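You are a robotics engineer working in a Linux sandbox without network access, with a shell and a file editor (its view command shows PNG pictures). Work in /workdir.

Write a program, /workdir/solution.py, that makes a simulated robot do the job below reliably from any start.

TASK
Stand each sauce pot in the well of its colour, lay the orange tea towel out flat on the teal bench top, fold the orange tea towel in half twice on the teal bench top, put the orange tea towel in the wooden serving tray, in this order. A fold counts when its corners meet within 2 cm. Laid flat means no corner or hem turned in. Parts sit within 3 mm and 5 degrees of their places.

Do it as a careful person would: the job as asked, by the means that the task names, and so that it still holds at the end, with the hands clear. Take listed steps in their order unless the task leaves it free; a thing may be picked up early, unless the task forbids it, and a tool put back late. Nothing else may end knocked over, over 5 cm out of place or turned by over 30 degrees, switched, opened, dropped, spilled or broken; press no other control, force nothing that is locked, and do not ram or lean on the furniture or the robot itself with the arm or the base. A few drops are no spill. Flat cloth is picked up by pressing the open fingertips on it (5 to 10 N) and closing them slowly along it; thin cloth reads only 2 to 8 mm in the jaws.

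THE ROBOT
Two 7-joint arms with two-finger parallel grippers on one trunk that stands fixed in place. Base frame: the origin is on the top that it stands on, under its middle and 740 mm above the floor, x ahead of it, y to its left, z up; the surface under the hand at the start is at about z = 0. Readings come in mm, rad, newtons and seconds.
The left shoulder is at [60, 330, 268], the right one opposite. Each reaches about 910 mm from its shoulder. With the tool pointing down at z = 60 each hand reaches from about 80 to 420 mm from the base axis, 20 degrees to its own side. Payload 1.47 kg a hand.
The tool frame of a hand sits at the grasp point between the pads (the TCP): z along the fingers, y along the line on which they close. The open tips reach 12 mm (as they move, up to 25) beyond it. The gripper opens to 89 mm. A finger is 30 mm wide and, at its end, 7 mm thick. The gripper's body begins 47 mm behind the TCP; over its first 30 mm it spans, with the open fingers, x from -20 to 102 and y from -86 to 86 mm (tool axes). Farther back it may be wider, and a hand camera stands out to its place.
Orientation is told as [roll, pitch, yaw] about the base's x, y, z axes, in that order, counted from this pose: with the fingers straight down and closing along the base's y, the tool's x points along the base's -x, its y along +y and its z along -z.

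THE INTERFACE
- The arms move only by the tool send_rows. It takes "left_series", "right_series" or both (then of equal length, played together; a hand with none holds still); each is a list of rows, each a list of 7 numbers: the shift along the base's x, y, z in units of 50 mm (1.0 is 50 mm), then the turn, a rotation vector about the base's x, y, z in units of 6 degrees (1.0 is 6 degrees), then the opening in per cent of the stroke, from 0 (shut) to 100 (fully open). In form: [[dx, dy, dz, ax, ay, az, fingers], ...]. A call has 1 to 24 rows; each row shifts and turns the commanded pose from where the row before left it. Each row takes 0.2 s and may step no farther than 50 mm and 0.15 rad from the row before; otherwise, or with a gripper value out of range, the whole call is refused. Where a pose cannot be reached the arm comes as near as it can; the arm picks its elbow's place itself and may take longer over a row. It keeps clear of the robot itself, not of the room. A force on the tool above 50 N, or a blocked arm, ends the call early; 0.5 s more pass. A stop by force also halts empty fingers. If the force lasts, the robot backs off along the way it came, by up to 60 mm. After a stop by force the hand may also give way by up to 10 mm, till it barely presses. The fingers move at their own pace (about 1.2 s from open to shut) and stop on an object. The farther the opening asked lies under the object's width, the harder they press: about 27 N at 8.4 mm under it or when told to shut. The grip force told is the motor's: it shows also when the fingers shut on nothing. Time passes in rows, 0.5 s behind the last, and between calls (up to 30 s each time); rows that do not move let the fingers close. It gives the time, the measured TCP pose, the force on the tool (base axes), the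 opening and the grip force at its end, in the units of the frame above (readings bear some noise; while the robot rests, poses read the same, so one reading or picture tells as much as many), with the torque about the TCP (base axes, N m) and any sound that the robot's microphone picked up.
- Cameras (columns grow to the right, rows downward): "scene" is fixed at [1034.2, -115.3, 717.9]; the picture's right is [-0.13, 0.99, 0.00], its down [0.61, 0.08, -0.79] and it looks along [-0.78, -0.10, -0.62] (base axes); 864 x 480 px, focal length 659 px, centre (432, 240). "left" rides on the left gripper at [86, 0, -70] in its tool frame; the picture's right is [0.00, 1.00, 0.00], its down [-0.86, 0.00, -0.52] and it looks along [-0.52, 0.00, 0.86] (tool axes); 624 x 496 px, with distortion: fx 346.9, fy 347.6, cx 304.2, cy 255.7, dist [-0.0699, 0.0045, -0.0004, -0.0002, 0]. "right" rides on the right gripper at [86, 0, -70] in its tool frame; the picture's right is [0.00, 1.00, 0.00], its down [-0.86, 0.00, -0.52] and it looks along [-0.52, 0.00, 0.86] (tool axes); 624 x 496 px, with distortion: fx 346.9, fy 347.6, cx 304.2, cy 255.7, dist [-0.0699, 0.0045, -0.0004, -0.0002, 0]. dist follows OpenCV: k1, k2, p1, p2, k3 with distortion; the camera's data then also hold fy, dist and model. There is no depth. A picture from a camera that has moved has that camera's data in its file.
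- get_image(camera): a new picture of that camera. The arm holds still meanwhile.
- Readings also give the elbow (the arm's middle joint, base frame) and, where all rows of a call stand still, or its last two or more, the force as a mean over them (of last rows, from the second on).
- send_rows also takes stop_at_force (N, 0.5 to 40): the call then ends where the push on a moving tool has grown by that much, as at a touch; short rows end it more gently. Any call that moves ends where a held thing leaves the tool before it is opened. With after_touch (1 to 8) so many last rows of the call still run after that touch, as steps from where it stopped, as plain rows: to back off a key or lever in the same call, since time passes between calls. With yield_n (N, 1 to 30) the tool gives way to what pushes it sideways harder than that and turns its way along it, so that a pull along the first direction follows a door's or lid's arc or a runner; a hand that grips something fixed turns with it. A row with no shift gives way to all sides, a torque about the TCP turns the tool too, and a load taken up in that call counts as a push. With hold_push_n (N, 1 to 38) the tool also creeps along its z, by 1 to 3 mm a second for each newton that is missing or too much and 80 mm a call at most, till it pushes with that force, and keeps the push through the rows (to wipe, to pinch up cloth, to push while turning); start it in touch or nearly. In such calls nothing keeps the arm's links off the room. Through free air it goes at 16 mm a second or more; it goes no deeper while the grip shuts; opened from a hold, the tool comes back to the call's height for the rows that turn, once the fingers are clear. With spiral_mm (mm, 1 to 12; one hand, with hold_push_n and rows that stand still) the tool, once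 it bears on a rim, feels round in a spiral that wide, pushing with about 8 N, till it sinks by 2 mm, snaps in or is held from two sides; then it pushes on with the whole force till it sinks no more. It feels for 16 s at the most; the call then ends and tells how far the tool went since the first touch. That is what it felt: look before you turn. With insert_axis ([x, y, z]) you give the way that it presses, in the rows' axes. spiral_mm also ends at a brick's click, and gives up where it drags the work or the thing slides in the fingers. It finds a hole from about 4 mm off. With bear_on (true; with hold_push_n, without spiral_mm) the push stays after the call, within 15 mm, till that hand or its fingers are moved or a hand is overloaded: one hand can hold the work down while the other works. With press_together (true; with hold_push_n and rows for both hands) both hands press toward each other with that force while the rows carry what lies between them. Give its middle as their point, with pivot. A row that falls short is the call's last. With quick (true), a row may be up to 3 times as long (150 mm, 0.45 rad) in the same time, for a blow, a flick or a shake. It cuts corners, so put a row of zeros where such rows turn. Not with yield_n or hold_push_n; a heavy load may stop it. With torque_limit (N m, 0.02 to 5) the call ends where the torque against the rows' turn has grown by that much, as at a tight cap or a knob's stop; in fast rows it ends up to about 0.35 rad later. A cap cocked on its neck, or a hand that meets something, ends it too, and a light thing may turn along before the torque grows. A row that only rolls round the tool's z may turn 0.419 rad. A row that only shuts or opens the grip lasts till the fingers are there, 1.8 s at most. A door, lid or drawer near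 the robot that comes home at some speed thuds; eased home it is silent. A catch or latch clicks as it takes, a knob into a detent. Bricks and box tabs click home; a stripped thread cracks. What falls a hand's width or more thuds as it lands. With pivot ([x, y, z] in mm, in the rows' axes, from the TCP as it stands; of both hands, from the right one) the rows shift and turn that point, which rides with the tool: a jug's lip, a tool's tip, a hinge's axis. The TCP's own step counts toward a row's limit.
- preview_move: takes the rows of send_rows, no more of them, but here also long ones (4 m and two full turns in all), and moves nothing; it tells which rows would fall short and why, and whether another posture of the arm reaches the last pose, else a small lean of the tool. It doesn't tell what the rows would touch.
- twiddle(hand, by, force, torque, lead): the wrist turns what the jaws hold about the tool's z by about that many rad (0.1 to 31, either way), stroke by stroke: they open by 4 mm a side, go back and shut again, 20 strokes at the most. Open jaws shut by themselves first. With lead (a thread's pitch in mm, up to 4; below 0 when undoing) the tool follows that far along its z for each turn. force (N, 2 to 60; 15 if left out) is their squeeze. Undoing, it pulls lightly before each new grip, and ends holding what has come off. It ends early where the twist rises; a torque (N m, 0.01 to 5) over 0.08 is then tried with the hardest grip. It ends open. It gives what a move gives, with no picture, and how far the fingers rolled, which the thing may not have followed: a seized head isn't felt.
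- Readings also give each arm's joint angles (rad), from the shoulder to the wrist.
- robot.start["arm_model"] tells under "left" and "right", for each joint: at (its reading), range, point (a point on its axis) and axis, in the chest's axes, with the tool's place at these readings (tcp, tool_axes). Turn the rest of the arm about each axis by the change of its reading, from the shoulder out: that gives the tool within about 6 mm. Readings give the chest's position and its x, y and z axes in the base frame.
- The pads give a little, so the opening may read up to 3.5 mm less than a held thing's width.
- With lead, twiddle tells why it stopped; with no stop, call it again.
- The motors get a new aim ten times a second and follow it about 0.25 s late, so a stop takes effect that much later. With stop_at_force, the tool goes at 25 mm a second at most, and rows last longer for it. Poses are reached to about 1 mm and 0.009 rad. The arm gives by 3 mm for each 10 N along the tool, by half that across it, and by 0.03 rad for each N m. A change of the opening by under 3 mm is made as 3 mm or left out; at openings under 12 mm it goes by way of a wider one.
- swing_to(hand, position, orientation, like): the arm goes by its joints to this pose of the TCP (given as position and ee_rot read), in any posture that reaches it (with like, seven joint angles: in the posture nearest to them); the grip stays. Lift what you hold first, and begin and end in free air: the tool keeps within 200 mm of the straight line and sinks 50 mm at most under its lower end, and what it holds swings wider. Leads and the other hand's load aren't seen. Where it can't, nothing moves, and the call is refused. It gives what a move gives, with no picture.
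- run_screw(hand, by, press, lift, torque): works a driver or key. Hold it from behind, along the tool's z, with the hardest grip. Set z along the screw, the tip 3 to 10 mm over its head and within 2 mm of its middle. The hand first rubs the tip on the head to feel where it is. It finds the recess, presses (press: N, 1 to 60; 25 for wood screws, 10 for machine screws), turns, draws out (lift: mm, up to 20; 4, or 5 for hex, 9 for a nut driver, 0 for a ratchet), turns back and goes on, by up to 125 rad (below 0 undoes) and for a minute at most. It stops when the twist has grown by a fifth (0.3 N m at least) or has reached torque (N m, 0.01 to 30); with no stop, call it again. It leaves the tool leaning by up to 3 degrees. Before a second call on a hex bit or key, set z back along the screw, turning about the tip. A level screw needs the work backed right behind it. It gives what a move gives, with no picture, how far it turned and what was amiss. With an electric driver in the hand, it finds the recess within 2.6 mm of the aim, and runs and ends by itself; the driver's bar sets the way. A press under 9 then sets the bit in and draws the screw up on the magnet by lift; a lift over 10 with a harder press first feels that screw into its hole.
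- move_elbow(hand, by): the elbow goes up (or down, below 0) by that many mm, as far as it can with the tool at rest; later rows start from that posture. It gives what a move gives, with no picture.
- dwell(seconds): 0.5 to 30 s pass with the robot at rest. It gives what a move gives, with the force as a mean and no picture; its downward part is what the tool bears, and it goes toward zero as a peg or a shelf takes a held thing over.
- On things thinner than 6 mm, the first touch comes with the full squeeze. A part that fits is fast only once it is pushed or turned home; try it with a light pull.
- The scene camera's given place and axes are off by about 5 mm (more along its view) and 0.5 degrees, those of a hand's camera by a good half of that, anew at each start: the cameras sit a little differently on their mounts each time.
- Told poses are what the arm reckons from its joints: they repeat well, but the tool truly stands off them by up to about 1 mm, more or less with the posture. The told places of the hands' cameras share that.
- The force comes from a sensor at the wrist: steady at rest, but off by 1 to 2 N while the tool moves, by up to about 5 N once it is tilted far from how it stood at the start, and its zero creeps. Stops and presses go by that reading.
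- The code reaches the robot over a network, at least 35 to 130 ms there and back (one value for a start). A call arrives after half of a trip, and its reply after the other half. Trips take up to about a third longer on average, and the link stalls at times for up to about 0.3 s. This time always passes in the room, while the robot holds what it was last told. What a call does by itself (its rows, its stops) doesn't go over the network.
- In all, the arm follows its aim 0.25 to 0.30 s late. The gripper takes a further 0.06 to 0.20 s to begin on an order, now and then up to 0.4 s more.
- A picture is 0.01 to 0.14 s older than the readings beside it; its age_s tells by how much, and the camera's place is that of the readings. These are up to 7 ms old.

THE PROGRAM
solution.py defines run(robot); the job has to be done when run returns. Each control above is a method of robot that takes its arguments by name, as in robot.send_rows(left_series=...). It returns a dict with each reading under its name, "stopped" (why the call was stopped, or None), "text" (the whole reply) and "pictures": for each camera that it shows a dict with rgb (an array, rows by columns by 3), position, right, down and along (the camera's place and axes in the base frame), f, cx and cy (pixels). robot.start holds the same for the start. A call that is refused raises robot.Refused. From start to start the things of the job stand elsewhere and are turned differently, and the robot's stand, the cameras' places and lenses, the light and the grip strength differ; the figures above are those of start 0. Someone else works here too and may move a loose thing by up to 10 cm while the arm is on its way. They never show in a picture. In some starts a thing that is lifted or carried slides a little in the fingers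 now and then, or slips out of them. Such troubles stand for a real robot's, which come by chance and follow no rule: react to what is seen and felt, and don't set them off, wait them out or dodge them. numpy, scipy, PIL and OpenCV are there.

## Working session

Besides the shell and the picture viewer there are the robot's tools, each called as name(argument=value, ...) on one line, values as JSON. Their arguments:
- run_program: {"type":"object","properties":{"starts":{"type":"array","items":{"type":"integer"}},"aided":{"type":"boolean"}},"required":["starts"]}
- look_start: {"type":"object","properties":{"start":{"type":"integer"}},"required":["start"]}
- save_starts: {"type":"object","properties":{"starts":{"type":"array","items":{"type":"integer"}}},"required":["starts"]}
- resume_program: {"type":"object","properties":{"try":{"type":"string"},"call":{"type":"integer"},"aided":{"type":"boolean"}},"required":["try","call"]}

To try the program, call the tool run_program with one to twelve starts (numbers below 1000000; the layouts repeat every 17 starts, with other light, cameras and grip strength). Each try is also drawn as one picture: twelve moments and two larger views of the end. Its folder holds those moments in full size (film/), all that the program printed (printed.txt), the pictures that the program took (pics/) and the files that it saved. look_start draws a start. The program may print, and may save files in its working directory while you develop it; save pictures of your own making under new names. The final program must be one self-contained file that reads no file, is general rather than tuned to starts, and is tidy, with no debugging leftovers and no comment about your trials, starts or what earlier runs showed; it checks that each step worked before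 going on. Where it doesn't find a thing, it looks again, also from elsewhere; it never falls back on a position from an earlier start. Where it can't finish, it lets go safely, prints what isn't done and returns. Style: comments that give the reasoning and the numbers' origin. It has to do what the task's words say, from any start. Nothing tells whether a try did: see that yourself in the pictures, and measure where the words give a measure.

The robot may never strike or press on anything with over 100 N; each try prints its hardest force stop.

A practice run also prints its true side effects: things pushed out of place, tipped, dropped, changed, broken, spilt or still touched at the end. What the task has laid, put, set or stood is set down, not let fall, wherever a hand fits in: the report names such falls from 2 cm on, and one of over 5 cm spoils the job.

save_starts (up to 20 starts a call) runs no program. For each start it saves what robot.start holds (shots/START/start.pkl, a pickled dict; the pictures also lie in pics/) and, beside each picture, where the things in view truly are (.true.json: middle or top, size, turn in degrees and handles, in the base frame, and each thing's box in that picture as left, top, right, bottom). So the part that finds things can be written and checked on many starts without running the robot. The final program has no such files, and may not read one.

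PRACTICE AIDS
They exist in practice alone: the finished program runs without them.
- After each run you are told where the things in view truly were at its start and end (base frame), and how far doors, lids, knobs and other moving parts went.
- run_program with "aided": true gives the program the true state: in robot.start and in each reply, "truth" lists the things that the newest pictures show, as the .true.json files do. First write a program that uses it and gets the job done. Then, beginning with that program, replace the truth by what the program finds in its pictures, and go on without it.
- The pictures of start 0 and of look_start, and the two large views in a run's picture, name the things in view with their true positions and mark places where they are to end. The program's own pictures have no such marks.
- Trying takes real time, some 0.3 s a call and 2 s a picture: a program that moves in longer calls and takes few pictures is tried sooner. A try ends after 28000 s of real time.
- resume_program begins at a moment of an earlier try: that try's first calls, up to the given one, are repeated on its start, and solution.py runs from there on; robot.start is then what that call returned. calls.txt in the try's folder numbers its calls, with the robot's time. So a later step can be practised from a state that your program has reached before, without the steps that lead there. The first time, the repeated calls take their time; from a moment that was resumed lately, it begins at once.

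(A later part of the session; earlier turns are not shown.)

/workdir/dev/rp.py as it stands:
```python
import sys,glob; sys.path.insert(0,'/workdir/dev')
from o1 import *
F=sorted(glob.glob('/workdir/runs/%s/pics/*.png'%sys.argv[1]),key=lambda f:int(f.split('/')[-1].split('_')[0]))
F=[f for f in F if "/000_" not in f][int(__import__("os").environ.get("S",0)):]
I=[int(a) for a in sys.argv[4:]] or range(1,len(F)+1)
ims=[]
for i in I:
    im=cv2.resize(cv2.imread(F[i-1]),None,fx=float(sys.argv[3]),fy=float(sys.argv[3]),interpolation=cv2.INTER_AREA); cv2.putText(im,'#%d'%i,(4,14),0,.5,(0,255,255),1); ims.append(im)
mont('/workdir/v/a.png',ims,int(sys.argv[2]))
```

```bash
cd /workdir; cut -c1-250 runs/064_start35/log.txt; S=1 python3 dev/rp.py 064_start35 4 0.62 2 3 4 5 6 7 8 9
```

```text
area 1 [365,-248] 19.6 0.109
  pic #1 right t 558 (0.251 ([352,-143] 91.4 [206,145]) [200,136] [205,144] [6.0,4.1,1.4,1.8] 1) {26 [[413,-50,1],[415,-58,16],[414,-41,3],[417,-56,2]] 0.26}
slide [352,-129,21] 182 [482,-330,21] 90 24 None [483,-329,20]
  pic #2 right t 574 (0.281 ([471,-328] 0 [226,160]) [215,140] [226,160] [4.0,1.6,5.3,1.2] 0.728) {26 [[561,-392,1],[552,-394,16],[570,-393,3],[555,-396,1]] 0.27}
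travel True
None
C under #3 [[561,-392,1],[552,-394,16],[570,-393,3],[555,-396,1]] 26 spread 22.2 (39.7 79.9) 580
C up #4 [[561,-392,1],[552,-394,16],[570,-393,3],[555,-396,1]] 26 spread 22.2 (39.7 79.9) 583
C shut #5 [[565,-392,-4],[561,-395,7],[576,-393,3],[559,-397,1]] 26 spread 17.6 (39.7 1.9) 586
C hang #6 [[565,-392,-3],[457,-394,199],[468,-391,212],[559,-395,0]] 217 spread 236 (39.7 1.9) 591
C down #7 [[567,-382,-2],[337,-354,5],[296,-205,1],[561,-388,0]] 62 spread 324 (39.7 1.9) 600
C laid #8 [[567,-382,-2],[337,-354,5],[294,-211,1],[561,-388,0]] 59 spread 322 (39.7 14) 604
  pic #9 right t 606 (0.305 ([392,-316] 91.4 [252,200]) [144,85] [249,197] [3.3,1.5,21.7,12.7] 0.813) {59 [[567,-382,-2],[337,-354,5],[294,-211,1],[561,-388,0]] 0.38}
slide [391,-283,28] 181 [482,-330,28] 90 23 None [481,-331,21]
   STOP 39 stopped in row 3 (right hand): the held thing left the tool; the commanded pose is now the measured one
  pic #10 right t 623 (0.367 ([468,-313] 76 [249,247]) [142,75] [246,239] [6.4,19.9,2.6,3.0] 0.809) {51 [[560,-458,-1],[383,-312,5],[460,-185,4],[553,-459,1]] 0.35}
travel True
   STOP 46 stopped in row 10 (right hand): the force on the tool passed its limit at 52 N (the readings are from after th
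stopped in row 10 (right hand): the force on the tool passed its limit at 52 N (the readings are from after the stop); the commanded pose is now the measured one
C under #11 [[560,-458,-1],[383,-312,5],[460,-185,4],[553,-459,1]] 51 spread 291 (39.7 86.4) 628
C up #12 [[560,-458,-1],[383,-312,5],[456,-188,3],[553,-459,1]] 50 spread 289 (39.7 79.9) 630
C shut #13 [[560,-458,-1],[383,-312,5],[457,-187,3],[553,-459,1]] 50 spread 290 (39.7 0) 633
C hang #14 [[560,-458,-1],[383,-312,5],[456,-188,2],[553,-459,1]] 50 spread 289 (39.7 0) 637
C down #15 [[560,-458,-1],[383,-312,5],[457,-188,2],[553,-459,1]] 41 spread 289 (39.7 0) 646
C laid #16 [[560,-458,-1],[383,-312,5],[457,-188,2],[553,-459,1]] 45 spread 289 (39.7 14) 651
  pic #17 right t 653 (0.22 ([423,-316] 89.6 [255,139]) [144,42] [248,128] [5.0,64.2,5.1,2.6] 0.65) {45 [[560,-458,-1],[383,-312,5],[457,-188,2],[553,-459,1]] 0.35}
  pic #18 right t 655 (0.345 ([471,-316] 165 [243,241]) [78,112] [233,238] [7.3,0.8,0.8,5.0] 0.808) {45 [[560,-458,-1],[383,-312,5],[457,-188,2],[553,-459,1]] 0.35}
```

View /workdir/v/a.png

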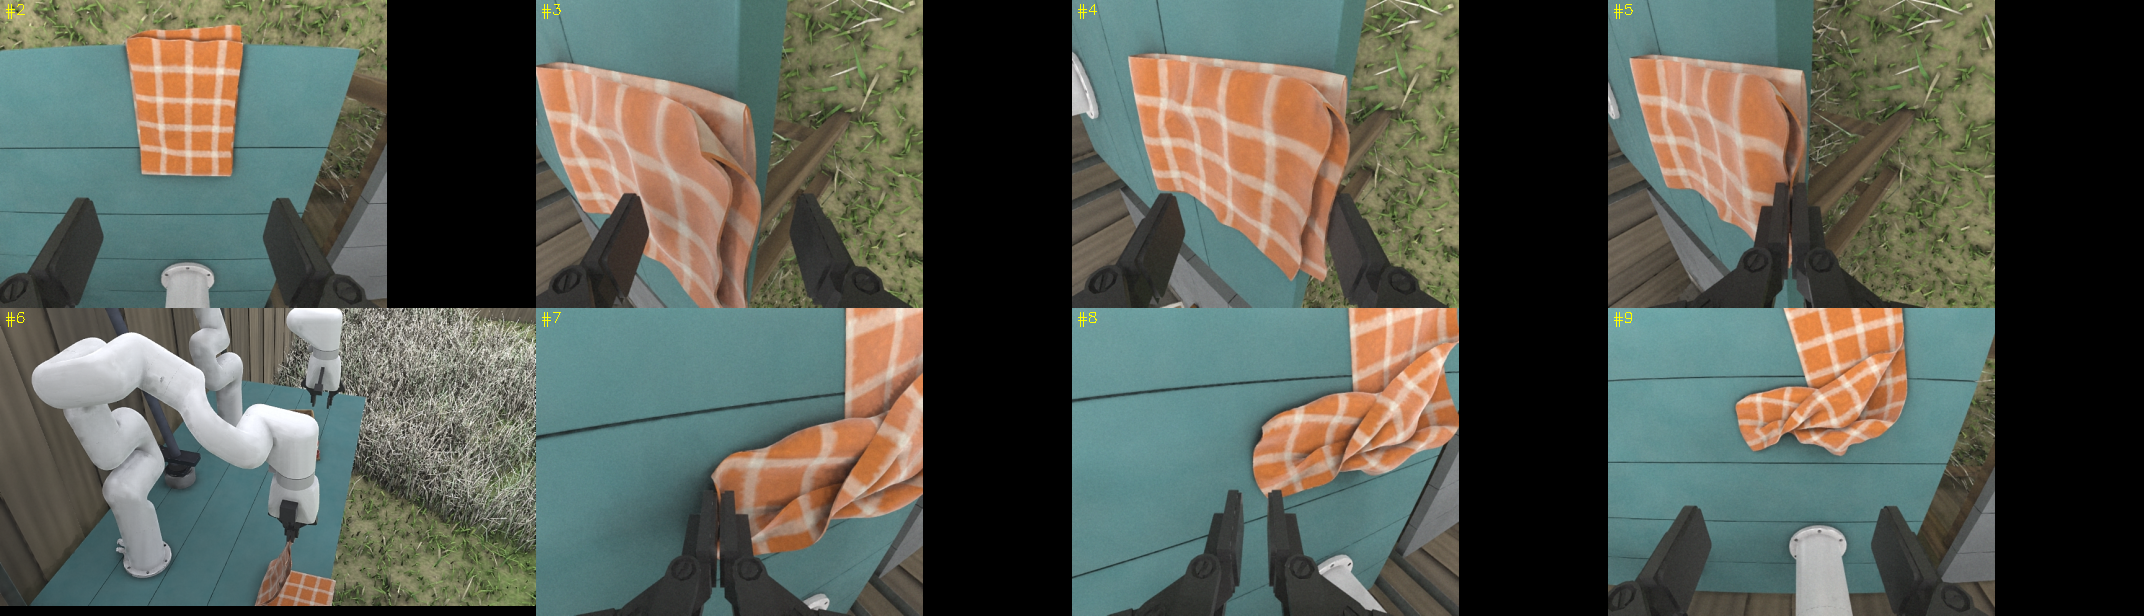

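```bash
cd /workdir; cat dev/p4_towel.py
```

```text
# ------------------------------------------------------------ handling cloth

AHEAD = np.array([1.0, 0.0])
PINCH_GAP = 40.0
# A pinch leaves a lasting kink in an edge that it takes along. So a hem is pinched a
# whole gap inside, and three finger half-widths from its end.
HEM_IN, END_IN = 40.0, 45.0


def dip_of(pose, way):
    """The angle by which the finger that is ahead along `way` stands lower than the other."""
    return pose.lean[1] * (-1 if way @ direction(pose.yaw + 90) > 0 else 1)


def dipped(pose, place, gap, way, dip):
    """The hand turned to that dip, with its lower fingertip at the height of `place`."""
    pose = Pose(place, pose.yaw, (pose.lean[0], dip_of(Pose(place, pose.yaw, (0, dip)), way)))
    return pose.moved((gap / 2 + 7) * abs(np.sin(np.radians(dip))) * UP - tip_length(gap) * pose.axes[:, 2])


class ClothHands(PotJob):
    """Pinching, lifting and laying. The lead hand is the one on the towel's side of
    the bench, the aid is the other. Places are those of the fingertips."""

    def choose_sides(self):
        if not self.heap:
            self.survey()
        if not self.heap:
            raise GiveUp("the towel was not found")
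        self.lead = "right" if self.heap[0][1] < self.tray.middle[1] else "left"
        self.aid = other(self.lead)
        self.side = np.array([0.0, np.sign(self.shoulder[self.lead][1])])
        self.yaw = heading(-self.side)   # both hands close across the towel's length
        self.last_seen, self.heap = np.array(self.heap[0][:2]), []   # no longer a thing to keep off
        self.middle = self.work_area()

    def tips(self, hand):
        pose = self.pose(hand)
        return pose.p + tip_length(self.opening(hand)) * pose.axes[:, 2]

    def tips_allowed(self, hand, place):
        """The robot keeps a hand 190 mm from the other arm's shoulder, and off its own foot."""
        return (dist(place[:2], self.shoulder[other(hand)][:2]) > (200 if place[2] > 130 else 188)
                and dist(place[:2], self.shoulder[hand][:2]) > 135)

    def tips_at(self, hand, place, yaw, gap=0.0, drift=70.0):
        """The pose with the fingertips there that leans least, from or toward the shoulder.
        Two hands on one cloth cannot stop to swivel, so an elbow needs room to `drift`."""
        if not self.tips_allowed(hand, place):
            return None
        outward = direction(self.bearing(hand, place))
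        best, least = None, np.inf
        for lean in sorted(range(-44, 57, 4), key=abs):
            if abs(lean) >= least:
                break
            pose = Pose.leaning(np.zeros(3), yaw, lean * outward)
            pose = pose.to(place - tip_length(gap) * pose.axes[:, 2])
            cost = abs(lean) + max(0.0, REAR_PLANNED + drift - self.rear(hand, pose)) / 2
            if cost < least and self.in_reach(hand, pose):
                best, least = pose, cost
        return best

    def pinch_pose(self, hand, place, yaw, gap=PINCH_GAP):
        """The hand just over the cloth, in reach also 65 mm higher. It may lean a little,
        but only about the line on which it closes, so that both tips press alike."""
        for lean in (0, -7, 7, -14, 14, -21, 21) if self.tips_allowed(hand, at(place, 0)) else ():
            pose = Pose(np.zeros(3), yaw, (lean, 0))
            pose = pose.to(at(place, 10) - tip_length(gap) * pose.axes[:, 2])
            if self.in_reach(hand, pose) and self.in_reach(hand, pose.moved(65 * UP)) and self.clearance(pose, gap) > 3:
                return pose
        return None

    def either_way(self, hand, place, yaw, gap=PINCH_GAP):
        """The same for a pinch on its own, where a half turn of the hand makes no difference."""
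        poses = filter(None, (self.pinch_pose(hand, place, yaw + turn, gap) for turn in (0, 180)))
        return min(poses, key=lambda p: abs(p.lean[0]), default=None)

    def work_area(self):
        """The middle of the best place for the flat towel: inside the bench, clear of
        the tray and the arms' feet, and in easy reach of both hands."""
        def cramp(middle):
            flat = rectangle(middle, 0, np.array([SHORT, LONG]))
            start = middle + 160 * AHEAD
            swept = np.concatenate([np.linspace(p - LONG / 2 * self.side, p + LONG / 2 * self.side, 9)
                                    for p in np.linspace(start, middle - SHORT / 2 * AHEAD, 5)])
            margins = (depth_in(self.bench, flat).min() + 20, self.room_at(at(swept, 5)),
                       self.room_at(at([middle - 255 * self.side], 5)) + 15,   # for the hand that folds
                       depth_in(self.bench, start) + 25, depth_in(self.bench, middle + 260 * self.side) + 20)
            return sum(max(0.0, 55 - m) ** 2 for m in margins) / 40

        def strain(middle):
            points = [at(middle + x * AHEAD, z) for x, z in ((180, 260), (-130, 5), (-145, 260), (140, 5))]
            goals = [(hand, point + at(s * self.side, 0)) for point in points
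                     for hand, s in ((self.aid, -170), (self.lead, 155), (self.lead, 250))]
            goals += [(hand, at(middle + s * self.side + x * AHEAD, z)) for x in (-110, 110) for z in (5, 70)
                      for hand, s in ((self.aid, -160), (self.lead, 160))]
            goals += [(self.lead, at(middle + x * AHEAD, 5)) for x in (-70, 70)]
            poses = [self.tips_at(hand, place, self.yaw) for hand, place in goals]
            return sum(60 if p is None else np.linalg.norm(p.lean) / (4 if p.p[2] < 150 else 8) for p in poses)

        places = [p for p in self.bench_places(15.0) if p[0] > 280 and -30 < p @ self.side < 520
                  and depth_in(self.bench, p) > SHORT / 2]
        costs = np.array([cramp(p) for p in places])
        best, least = None, np.inf
        for k in np.argsort(costs):
            if costs[k] >= least:
                break
            total = costs[k] + strain(places[k])
            best, least = (places[k], total) if total < least else (best, least)
        if best is None:
            raise GiveUp("no room was found to spread the towel")
        LOG("area", 1, best, least, cramp(best))
        return best

    def tip_poses(self, paths):
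        """Poses that take the fingertips through way points, given for each hand as
        (place, yaw); None if one of them is out of reach."""
        here = {h: np.r_[self.tips(h), self.pose(h).yaw] for h in paths}
        poses = {h: [] for h in paths}
        for goals in zip(*paths.values()):
            there = {h: np.r_[p, self.unwound(h, Pose(p, yaw)).yaw] for h, (p, yaw) in zip(paths, goals)}
            # The lean that keeps a pose in reach changes along the way.
            count = int(max(dist(here[h], there[h]) for h in paths) / 70) + 1
            for h in paths:
                poses[h] += [self.tips_at(h, x[:3], x[3], self.gap[h]) for x in np.linspace(here[h], there[h], count + 1)[1:]]
            here = there
        return poses if all(map(all, poses.values())) else None

    def go(self, paths, step=48.0, **options):
        """Moves the fingertips through such way points; tells whether they got there. An
        elbow is not swivelled while the cloth may be taut between the hands."""
        poses = self.tip_poses(paths)
        if poses is None:
            LOG("   UNREACHABLE", [(h, [p for p, _ in path]) for h, path in paths.items()])
            return False
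        for hand in poses:
            if not self.has_cloth(other(hand)):
                self.prepare(hand, poses[hand])
        return not self.move(poses, step, **options) and all(self.off(h, poses[h][-1]) < 15 for h in poses)

    def haul(self, paths, step=48.0):
        """The same with cloth in the hands; tells also whether they still have it."""
        return self.go(paths, step) and all(map(self.has_cloth, paths))

    def shifted(self, hands, *steps):
        """Way points for these hands alike, from (shift along the bench, height) pairs."""
        return {h: [(at(self.tips(h)[:2] + shift, z), self.pose(h).yaw) for shift, z in steps] for h in hands}

    def lift(self, hands, z, step=30.0):
        return self.go({h: [(at(self.tips(h), max(z, self.tips(h)[2])), self.pose(h).yaw)] for h in hands}, step)

    def has_cloth(self, hand):
        return self.gap[hand] == 0 and self.opening(hand) > 1.2   # one layer reads 2.5 mm

    def stand_off(self, hand):
        """Takes an empty hand just out of the towel's space, toward its own side."""
        outward = self.side if hand == self.lead else -self.side
        place = at((420, self.last_seen[1]) + 370 * outward, 230)
        if (self.tips(hand) - place)[:2] @ outward < -20:
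            self.gap[hand] = PINCH_GAP
            goal = self.tips_at(hand, place, self.yaw, PINCH_GAP)
            if goal is None or not self.travel(hand, goal):
                self.park(hand)

    def see_from(self, hand, place, distance, yaw=180.0, z=2.0):
        """The towel's outline from above that place; by default with the picture's long
        side along the towel's length."""
        self.gap[hand] = STROKE
        for turn, lean in itertools.product((0, 20, -20, 45, -45), (0, 12, -12, -24, -36)):
            twist = wrap(yaw + turn - self.bearing(hand, place) - 180)
            pose = self.viewpoint(hand, at(place, z), distance, twist, lean)
            if self.in_reach(hand, pose) and self.clearance(pose, STROKE) > 10 and self.travel(hand, pose):
                return self.outline_now(hand, z)
        self.park(hand)
        return None

    def outline_now(self, hand, z=2.0):
        seen = Outline(self.look(hand), self.bench, self.tray, z)
        LOG("  pic", "#%d" % self.pics, hand, "t", self.now["time"], seen.found and (seen.share, seen.box, seen.spans.min(1), seen.spans.max(1), seen.cuts, seen.free.mean()), TRUE(self, "towel"))
        return seen if seen.found else None

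    def see_towel(self, distance=480.0, z=2.0):
        """The whole towel; it is looked for again if it is not, or only partly, in view."""
        seen = None
        for attempt in range(3):
            self.stand_off(self.aid)
            seen = self.see_from(self.lead, self.last_seen, distance + 30 * attempt, z=z)
            if seen is not None:
                moved, self.last_seen = dist(seen.middle, self.last_seen), seen.middle
                if seen.free.mean() > 0.8 and moved < 70 or moved < 25:
                    return seen
            elif attempt < 2:
                self.survey()
                self.choose_sides()
        if seen is None:
            raise GiveUp("the towel was not found")
        return seen

    def come_down(self, poses, gap, seen=None):
        """Takes the hands to these poses from above. Just before, a look tells whether
        the towel still lies as it was `seen`, since someone may have moved it."""
        self.gap.update(dict.fromkeys(poses, gap))
        if not all(pose and self.travel(h, pose.moved(65 * UP)) for h, pose in poses.items()):
            LOG("   no come_down", [(h, p and p.p) for h, p in poses.items()])
            return False
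        if seen is not None and not seen.still_fits(self.look(list(poses)[-1])):
            LOG("   MOVED")
            return False
        return not self.move(poses, 20.0)

    def rub(self, hands, push, way, *steps):
        """Presses the tips down with that force, which takes a second, and keeps it through
        the steps. Each is (run along `way`, gap, dip, count of rows)."""
        series = {}
        for hand in hands:
            here = self.pose(hand)
            states = [np.array([0.0, self.gap[hand], dip_of(here, way)])] * 6
            for run, gap, dip, count in steps:
                states += list(np.linspace(states[-1], (states[-1][0] + run, gap, dip), count + 1)[1:])
            poses = [dipped(here, at(run * way, 0), gap, way, dip) for run, gap, dip in states]
            series[hand] = [row(a, b, state[1]) for a, b, state in zip(poses, poses[1:], states[1:])]
            self.gap[hand] = states[-1][1]
        return not self.send(series, hold_push_n=push)

    def close_on(self, hands, way=AHEAD, steps=((0.0, 0.0, 0.0, 4),), push=7.0):
        """Presses the open tips on the cloth and closes them slowly along it. Tells whether
        each hand then has cloth; if not, all let go."""
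        self.rub(hands, push, way, *steps)
        LOG("  pinch", [(h, self.tips(h), self.pose(h).yaw, self.opening(h)) for h in hands], self.now["time"])
        # Rows count from the arm's aim, which under a push lies up to 0.7 mm a newton too deep.
        self.move({h: self.pose(h).moved(0.8 * push * UP) for h in hands})
        caught = all(map(self.has_cloth, hands))
        if not caught:
            self.release(hands)
        return caught

    def pinch(self, poses, seen=None):
        return self.come_down(poses, PINCH_GAP, seen) and self.close_on(poses)

    def release(self, hands, slide=(0.0, 0.0), gap=44.0):
        """Opens the fingers, strokes the pinched ridge out along `slide`, and lifts."""
        if any(self.gap[h] == 0 for h in hands):
            self.grip(dict.fromkeys(hands, gap))
        if np.any(slide):
            any(self.go(self.shifted(hands, (part * slide, 7)), 16.0) for part in (1.0, 0.5))
        if not self.lift(hands, 85.0, 40.0):
            self.move({h: self.pose(h).moved(-50 * self.pose(h).axes[:, 2]) for h in hands}, 40.0)

    def drop_all(self):
        """Lowers whatever cloth the hands hold, if they can in the work area, and lets go."""
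        held = [h for h in HANDS if self.gap[h] == 0]
        if not held:
            return
        if any(self.has_cloth(h) and self.tips(h)[2] > 45 for h in held):
            shift = at(self.middle - np.mean([self.tips(h)[:2] for h in held], axis=0), 0)
            self.go({h: [(self.tips(h) + shift, self.pose(h).yaw)] for h in held})
        low = [h for h in held if self.has_cloth(h) and self.tips(h)[2] > 20]
        if low and self.room_at(np.array([at(self.tips(h), 18) for h in low])) > 25:
            self.go(self.shifted(low, (0.0, 18)), 30.0)
        self.release(held, gap=60.0)


# ------------------------------------------------------ laying the towel flat

def flaws(seen):
    """What the towel lacks to lie flat, in mm: of its length, its width and each corner.
    Flat cloth measures up to 11 mm under its size, and its corners up to 7 mm rounded;
    the least that a hem or a corner turns in is about 15 mm."""
    return np.r_[(LONG, SHORT) - seen.spans.min(axis=1) - 12, seen.cuts - 9].clip(0)


class Flatten(ClothHands):
    """Lifted near both ends of a long hem, the towel hangs flat and can be laid flat. In
    a heap these corners are not to be seen, so gravity finds them: the end that trails
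    last is a corner, the end that trails last from a corner is the opposite one, and when
    the towel is laid from these two the other two stick out."""

    def __init__(self, robot):
        super().__init__(robot)
        self.chance = np.random.default_rng(0)   # so that a repeated try differs a little
< truncated lines 284-553 >
...(-90, 85), (-40, 45), (0, 11))


def edge_dip(gap, drop):
    """The roll that keeps one fingertip so much lower than the other, up to 10 degrees."""
    return min(10.0, np.degrees(np.arcsin(min(1.0, drop / (gap + 7)))))


def crease_pose(edge, inward, turn, depth, z=1.5):
    """The hand leaning over a crease, the middle between its tips `depth` mm inside it."""
    return dipped(Pose(np.zeros(3), heading(inward) + turn), at(edge + depth * inward, z), CREASE_GAP, -inward, CREASE_LEAN)


def is_folded(seen, times):
    """Whether the outline is that of the towel folded so many times. Where two corners
    miss each other by 20 mm, a side grows by half of that, or an end by all of it."""
    if times == 0:
        return not flaws(seen).any()
    size = np.array([LONG / times, SHORT / 2])
    return (np.all(seen.spans.max(axis=1) < size + (14, 12)) and np.all(seen.spans.min(axis=1) > size - 28)
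            and seen.cuts.max() < 22)


# A step starts from the towel folded so often, seen from that distance with its rim at that height.
Step = namedtuple("Step", "do folds distance z aim")


class TowelJob(Flatten):
    """Folds the flat towel and puts it in the tray."""

    def fold_lengthwise(self, seen):
        """Pinched at both ends of its middle line and lifted, the two halves hang side by
        side, and they stay so when the towel is laid down with a drag."""
        middle, _, size = seen.box
        along, poses = seen.axis(self.side), {}
        for hand, sign in ((self.aid, -1), (self.lead, 1)):
            rim = seen.points[(seen.points - middle) @ along * sign > size[0] / 2 - 60]
            across = (rim - middle) @ left_of(along)
            spot = middle + sign * (size[0] / 2 - 18) * along + (across.min() + across.max()) / 2 * left_of(along)
            poses[hand] = self.pinch_pose(hand, spot, heading(-along))
        if not self.pinch(poses, seen):
            return False
        # The cloth hangs 125 mm. It is turned square to the bench on the way up.
        half = dist(*(self.tips(h)[:2] for h in HANDS)) / 2 * self.side
        crease = self.last_seen = self.middle - 67 * AHEAD

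        def both(*steps):
            return {h: [(at(crease + back * AHEAD + sign * half, z), self.yaw) for back, z in steps]
                    for h, sign in ((self.aid, -1), (self.lead, 1))}

        if not (self.lift(HANDS, 165.0, 25.0) and self.haul(both((170, 165)), 25.0)
                and self.haul(both((150, 125), (0, 7)), 16.0)):
            return False
        self.release(HANDS, -45 * AHEAD, 32.0)
        self.last_seen = self.middle
        return True

    def edge_pose(self, hand, edge, inward, turn, drop=TWO_LAYERS, gap=EDGE_GAP):
        """The hand astride the middle of an end, its outer finger beside the cloth and
        lower than the inner one by the cloth's thickness."""
        spot = edge + (gap / 2 - BESIDE) * inward
        pose = self.pinch_pose(hand, spot, heading(inward) + turn, gap)
        return pose and dipped(pose, at(spot, 8 + drop), gap, -inward, edge_dip(gap, drop))

    def pinch_edge(self, hand, inward, drop=TWO_LAYERS):
        """The hand slides as it closes, so that the inner finger pins both layers while the
        outer one sweeps them up. The lower layer slips away unless both fingers press hard,
        and they share the push only within half a millimetre of roll. So the hand closes in
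        steps, and each time the torque tells how to roll for a little more on the inner one."""
        here, gap, wide = self.pose(hand), self.gap[hand], self.gap[hand]
        self.send({hand: [row(here, here, gap)] * 2})
        free = self.wrench(hand)

        def stance():
            return dipped(here, at((wide - gap) / 2 * inward, 0), gap, -inward, edge_dip(gap, drop))

        last = stance()
        stopped = self.send({hand: [row(last, last, gap)] * 7}, hold_push_n=EDGE_PUSH)
        trace = []
        for attempt in range(20):
            force, torque = self.wrench(hand) - free
            moment = 1000 * torque[:2] @ left_of(inward) + tip_length(gap) * force[:2] @ inward
            excess = np.clip(moment / max(force[2], 3.0) / (gap / 2 + 3.5), -1.3, 1.3) + 0.15
            trace.append('%.0f/%.2f:%.2f(%.0f)' % (self.opening(hand), drop, excess, force[2]))
            if stopped or gap < 16:
                break
            drop = max(0.0, drop - 0.35 * excess)
            gap -= 5.0 * (gap < wide or abs(excess) < 0.4 or attempt > 6)
            self.gap[hand], rows, last = gap, [row(last, stance(), gap)], stance()
            stopped = self.send({hand: rows + [row(last, last, gap)] * 3}, hold_push_n=EDGE_PUSH)
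        LOG("  balance", " ".join(trace))
        return self.close_on([hand], -inward, [(-gap / 2, 0.0, edge_dip(gap, drop), 3)], push=EDGE_PUSH)

    def fold_across(self, seen):
        """Takes the lead's end of the strip over to the other end, on a flat arc. The held part
        stands up in the fingers; they let go of it, and the rear one strokes it out."""
        way = seen.axis(-self.side)
        edge, far, held = seen.end(-way), seen.end(way), EDGE_GAP - BESIDE
        start, end = edge + held * way, far - (held + 5 - OVERSHOOT) * way
        radius = dist(start, end) / 2
        arc = [at(start + radius * (1 - x) * way, 10 + 0.75 * radius * z) for x, z in direction(np.arange(20.0, 181.0, 20.0))]
        plans = []
        for hand, turn in itertools.product(HANDS, (90, -90)):
            take = self.edge_pose(hand, edge, way, turn)
            poses = [take and self.tips_at(hand, p, take.yaw, drift=10.0) for p in arc + [at(far + (20 + OVERSHOOT) * way, 10)]]
            if all(p and self.clearance(p, 44.0) > 8 for p in poses):
                cost = np.mean([np.linalg.norm(p.lean) + abs(self.twist(hand, p)) / 20 for p in poses]) + np.linalg.norm(take.lean)
                plans.append((cost, hand, take, poses[:-1]))
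        LOG("FOLD", [(p[0], p[1], p[2].yaw) for p in plans], edge, far, self.now["time"])
        if not plans:
            return False
        _, hand, take, poses = min(plans, key=lambda p: p[0])
        self.stand_off(other(hand))
        if not (self.come_down({hand: take}, EDGE_GAP, seen) and self.pinch_edge(hand, way)) or self.move({hand: poses}, 25.0):
            return False
        DEBUG_LOOK(self, hand)
        self.last_seen, self.open_end = far - LONG / 4 * way, way
        here, gap = self.pose(hand), 44.0
        place, self.gap[hand] = self.tips(hand)[:2] + gap / 2 * way, gap
        for run, step in ((-2.0, 4.0), (held + 4, 10.0)):
            self.move({hand: dipped(here, at(place + run * way, 9.0), gap, way, -12.0)}, step)
        self.rub([hand], 6.0, way)
        self.release([hand])
        return True

    def crease_holds(self, edge, inward):
        """The hands that have room and reach to lean over a crease, each with its turn."""
        return [(hand, turn) for hand, turn in itertools.product(HANDS, (90, -90))
                if all(self.in_reach(hand, p) and self.clearance(p, CREASE_GAP) > 8
                       for p in (crease_pose(edge, inward, turn, -6.0, z) for z in (1.5, 75.0)))]

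    def take_crease(self, hand, edge, inward, turn, seen):
        """Grips the last crease by its faces, which shifts no layer. All four read up to 7 mm.
        With too shallow a grip the loop slips out, and with too deep a one it lodges crosswise."""
        depth = 16.0
        if not self.come_down({hand: crease_pose(edge, inward, turn, -6.0, 10.0)}, CREASE_GAP, seen):
            return False
        for step in (3.0, 3.0, 2.0, 2.0):
            self.move({hand: [crease_pose(edge, inward, turn, depth - back) for back in (14, 0)]}, 12.0)
            self.grip({hand: 0.0})
            LOG("  crease", depth, self.opening(hand))
            if 1.2 < self.opening(hand) < 9:
                return True
            depth += step if self.opening(hand) < 9 else -step
            self.grip({hand: CREASE_GAP})
        self.release([hand])
        return False

    def lay_folded(self, seen, landings, turn_over, gap):
        """Lifts the folded towel by its crease and lays it on the easiest of the landings, each
        a list of way points. Tells whether it did. A hand that leans along the crease
        lets the towel hang askew, so that counts threefold."""
        inward = seen.axis(self.open_end)
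        edge = seen.end(-inward)
        plans = []
        for (hand, turn), points, run in itertools.product(self.crease_holds(edge, inward), landings, (40, -60)):
            take, way = crease_pose(edge, inward, turn, 0.0), unit((points[-1] - points[0])[:2])
            up = [at(edge + 10 * inward, 70), at(edge + run * inward, HANG + 28)]
            poses = [self.tips_at(hand, p, take.yaw, drift=10.0) for p in up]
            poses += [self.tips_at(hand, p, heading(way if turn_over else -way) + turn, drift=10.0) for p in points]
            if all(poses) and self.clearance(poses[-1].moved(25 * UP), gap) > 0:
                twists = [self.twist(hand, p) for p in [take] + poses]
                leans = [3 * abs(p.lean[0]) + abs(p.lean[1]) for p in poses]
                plans.append((np.mean(leans) + (np.ptp(twists) + np.abs(twists).max()) / 30, hand, turn, way, poses))
        LOG("LAY", turn_over, edge, [(p[0], p[1], p[2], p[3]) for p in sorted(plans, key=lambda p: p[0])[:3]], self.now["time"])
        if not plans:
            return False
        _, hand, turn, way, poses = min(plans, key=lambda p: p[0])
        LOG("  poses", [(p.p, self.twist(hand, p), p.lean) for p in poses[1:3] + poses[-1:]])
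        self.park(other(hand))
        if not self.take_crease(hand, edge, inward, turn, seen) or self.move({hand: poses[:2]}, 30.0):
            return False
        DEBUG_LOOK(self)
        self.load[hand] = np.array(list(itertools.product((-70, 0, 70), (0,), (60, 130, HANG + 15))), float)
        over = self.travel(hand, poses[2], 30.0) and self.has_cloth(hand)
        self.load[hand] = np.zeros((0, 3))
        DEBUG_LOOK(self)
        if over:
            self.prepare(hand, poses[3:])
        if not over or self.move({hand: poses[3:]}, 18.0):
            return False
        # The rear finger stays where it is, and the loop drops behind the other.
        self.gap[hand] = gap
        self.move({hand: poses[-1].moved(at((gap / 2 - 3) * way, 0))}, 4.0)
        self.release([hand])
        self.last_seen, self.open_end = poses[-1].p[:2] - 85 * way, -way
        return True

    def turn_over(self, seen):
        """The pinch has left the upper end curled up, 20 mm off the lower one. Laid on its
        other face, the towel closes that gap by its weight, and its crease faces the tray."""
        ends = [self.middle - s * self.side for s in range(110, -50, -20)]
        end = next((p for p in ends if self.crease_holds(p - 45 * self.side, self.side)), ends[0])
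        return self.lay_folded(seen, [[at(end - run * self.side, z) for run, z in TRAILING]], True, 40.0)

    def put_in_tray(self, seen):
        """The towel is drawn in low over an end of the tray, which makes its hems trail."""
        self.stand_pots()   # they are looked at once more, and show where the tray is now
        self.heap = []
        landings = []
        for sign, outside in ((1, BOX[1] / 2 + 35), (-1, SHELF_END + 30)):
            path = ((-outside, HANG + 28), (50 - outside, HANG - 25), (-30, 100), (35, 52), (84, FLOOR_Z + 11))
            landings.append([at(self.tray.middle + sign * run * direction(self.tray.yaw), z) for run, z in path])
        return self.lay_folded(seen, landings, False, 22.0)

    def see_tray(self):
        """The towel's outline in the tray, or None if it is not there."""
        hand = self.nearer_hand(self.tray.middle)
        view = self.look_at(hand, at(self.tray.middle, FLOOR_Z), 340.0)
        seen = view and Outline(view, self.tray.box, None, FLOOR_Z + 8)
        LOG("  pic", "#%d" % self.pics, hand, "t", self.now["time"], seen and seen.found and (seen.share, seen.box, seen.spans.min(1), seen.spans.max(1), seen.cuts, depth_in(self.tray.box, seen.points).min()), TRUE(self, "towel"))
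        return seen if seen and seen.found and seen.share > 0.04 else None

    def take_from_tray(self, seen):
        """Lifts a towel that did not land well back onto the bench."""
        spot = min(seen.cells, key=lambda p: dist(p, self.tray.middle))
        for hand in (self.lead, self.aid):
            low = self.tips_at(hand, at(spot, FLOOR_Z + 6), self.bearing(hand, spot) + 180, PINCH_GAP)
            self.gap[hand] = PINCH_GAP
            self.park(other(hand))
            if low and self.travel(hand, low.moved(90 * UP)):
                self.move({hand: low}, 6.0, stop_at_force=6.0)
                if self.close_on([hand]):
                    self.last_seen = self.middle - 80 * self.side
                    self.lift([hand], 420.0)
                    goal = self.tips_at(hand, at(self.last_seen, 420), self.bearing(hand, self.last_seen) + 180)
                    if goal and self.travel(hand, goal):
                        self.go(self.shifted([hand], (0.0, 60)), 30.0)
                        self.go(self.shifted([hand], (0.0, 20)), 10.0, stop_at_force=6.0)
                        self.release([hand], gap=60.0)
                return

    def do_towel(self):
        """Each round does a step and then looks whether the towel is as that step should leave
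        it, or else as it was before. If it is neither, or a step cannot be done from where
        the towel lies, the work begins again with laying it flat."""
        self.choose_sides()
        steps = [Step(self.flatten, None, 480.0, 2.0, "laid flat"), Step(self.fold_lengthwise, 0, 480.0, 2.0, "folded"),
                 Step(self.fold_across, 1, 460.0, 5.0, "folded twice"), Step(self.turn_over, 2, 330.0, 8.0, "in the tray"),
                 Step(self.put_in_tray, 2, 330.0, 8.0, "in the tray")]
        stage, done, history = 0, True, []
        for _ in range(120):
            if stage + done == len(steps):
                seen = self.see_tray()
                if seen and is_folded(seen, 2):
                    LOG("END", self.now["time"], TRUE(self, "towel"))
                    return
                if seen:
                    self.take_from_tray(seen)
                stage, done = 0, True
            seen = self.see_towel(*steps[stage + done][2:4])
            stage = next((n for n in (stage + done, stage) if n and is_folded(seen, steps[n].folds)), 0)
            LOG("STATE", stage, self.now["time"], seen.face() if stage else "")
            history.append(stage)
            if stage and history[-4:] == [stage] * 4:
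                stage = 0
                self.start_afresh(seen)
            else:
                done = steps[stage].do(seen)
            done = done or stage == 0
            self.drop_all()
            DEBUG_LIMIT(self)
        raise GiveUp("the towel is not " + steps[stage].aim)
```

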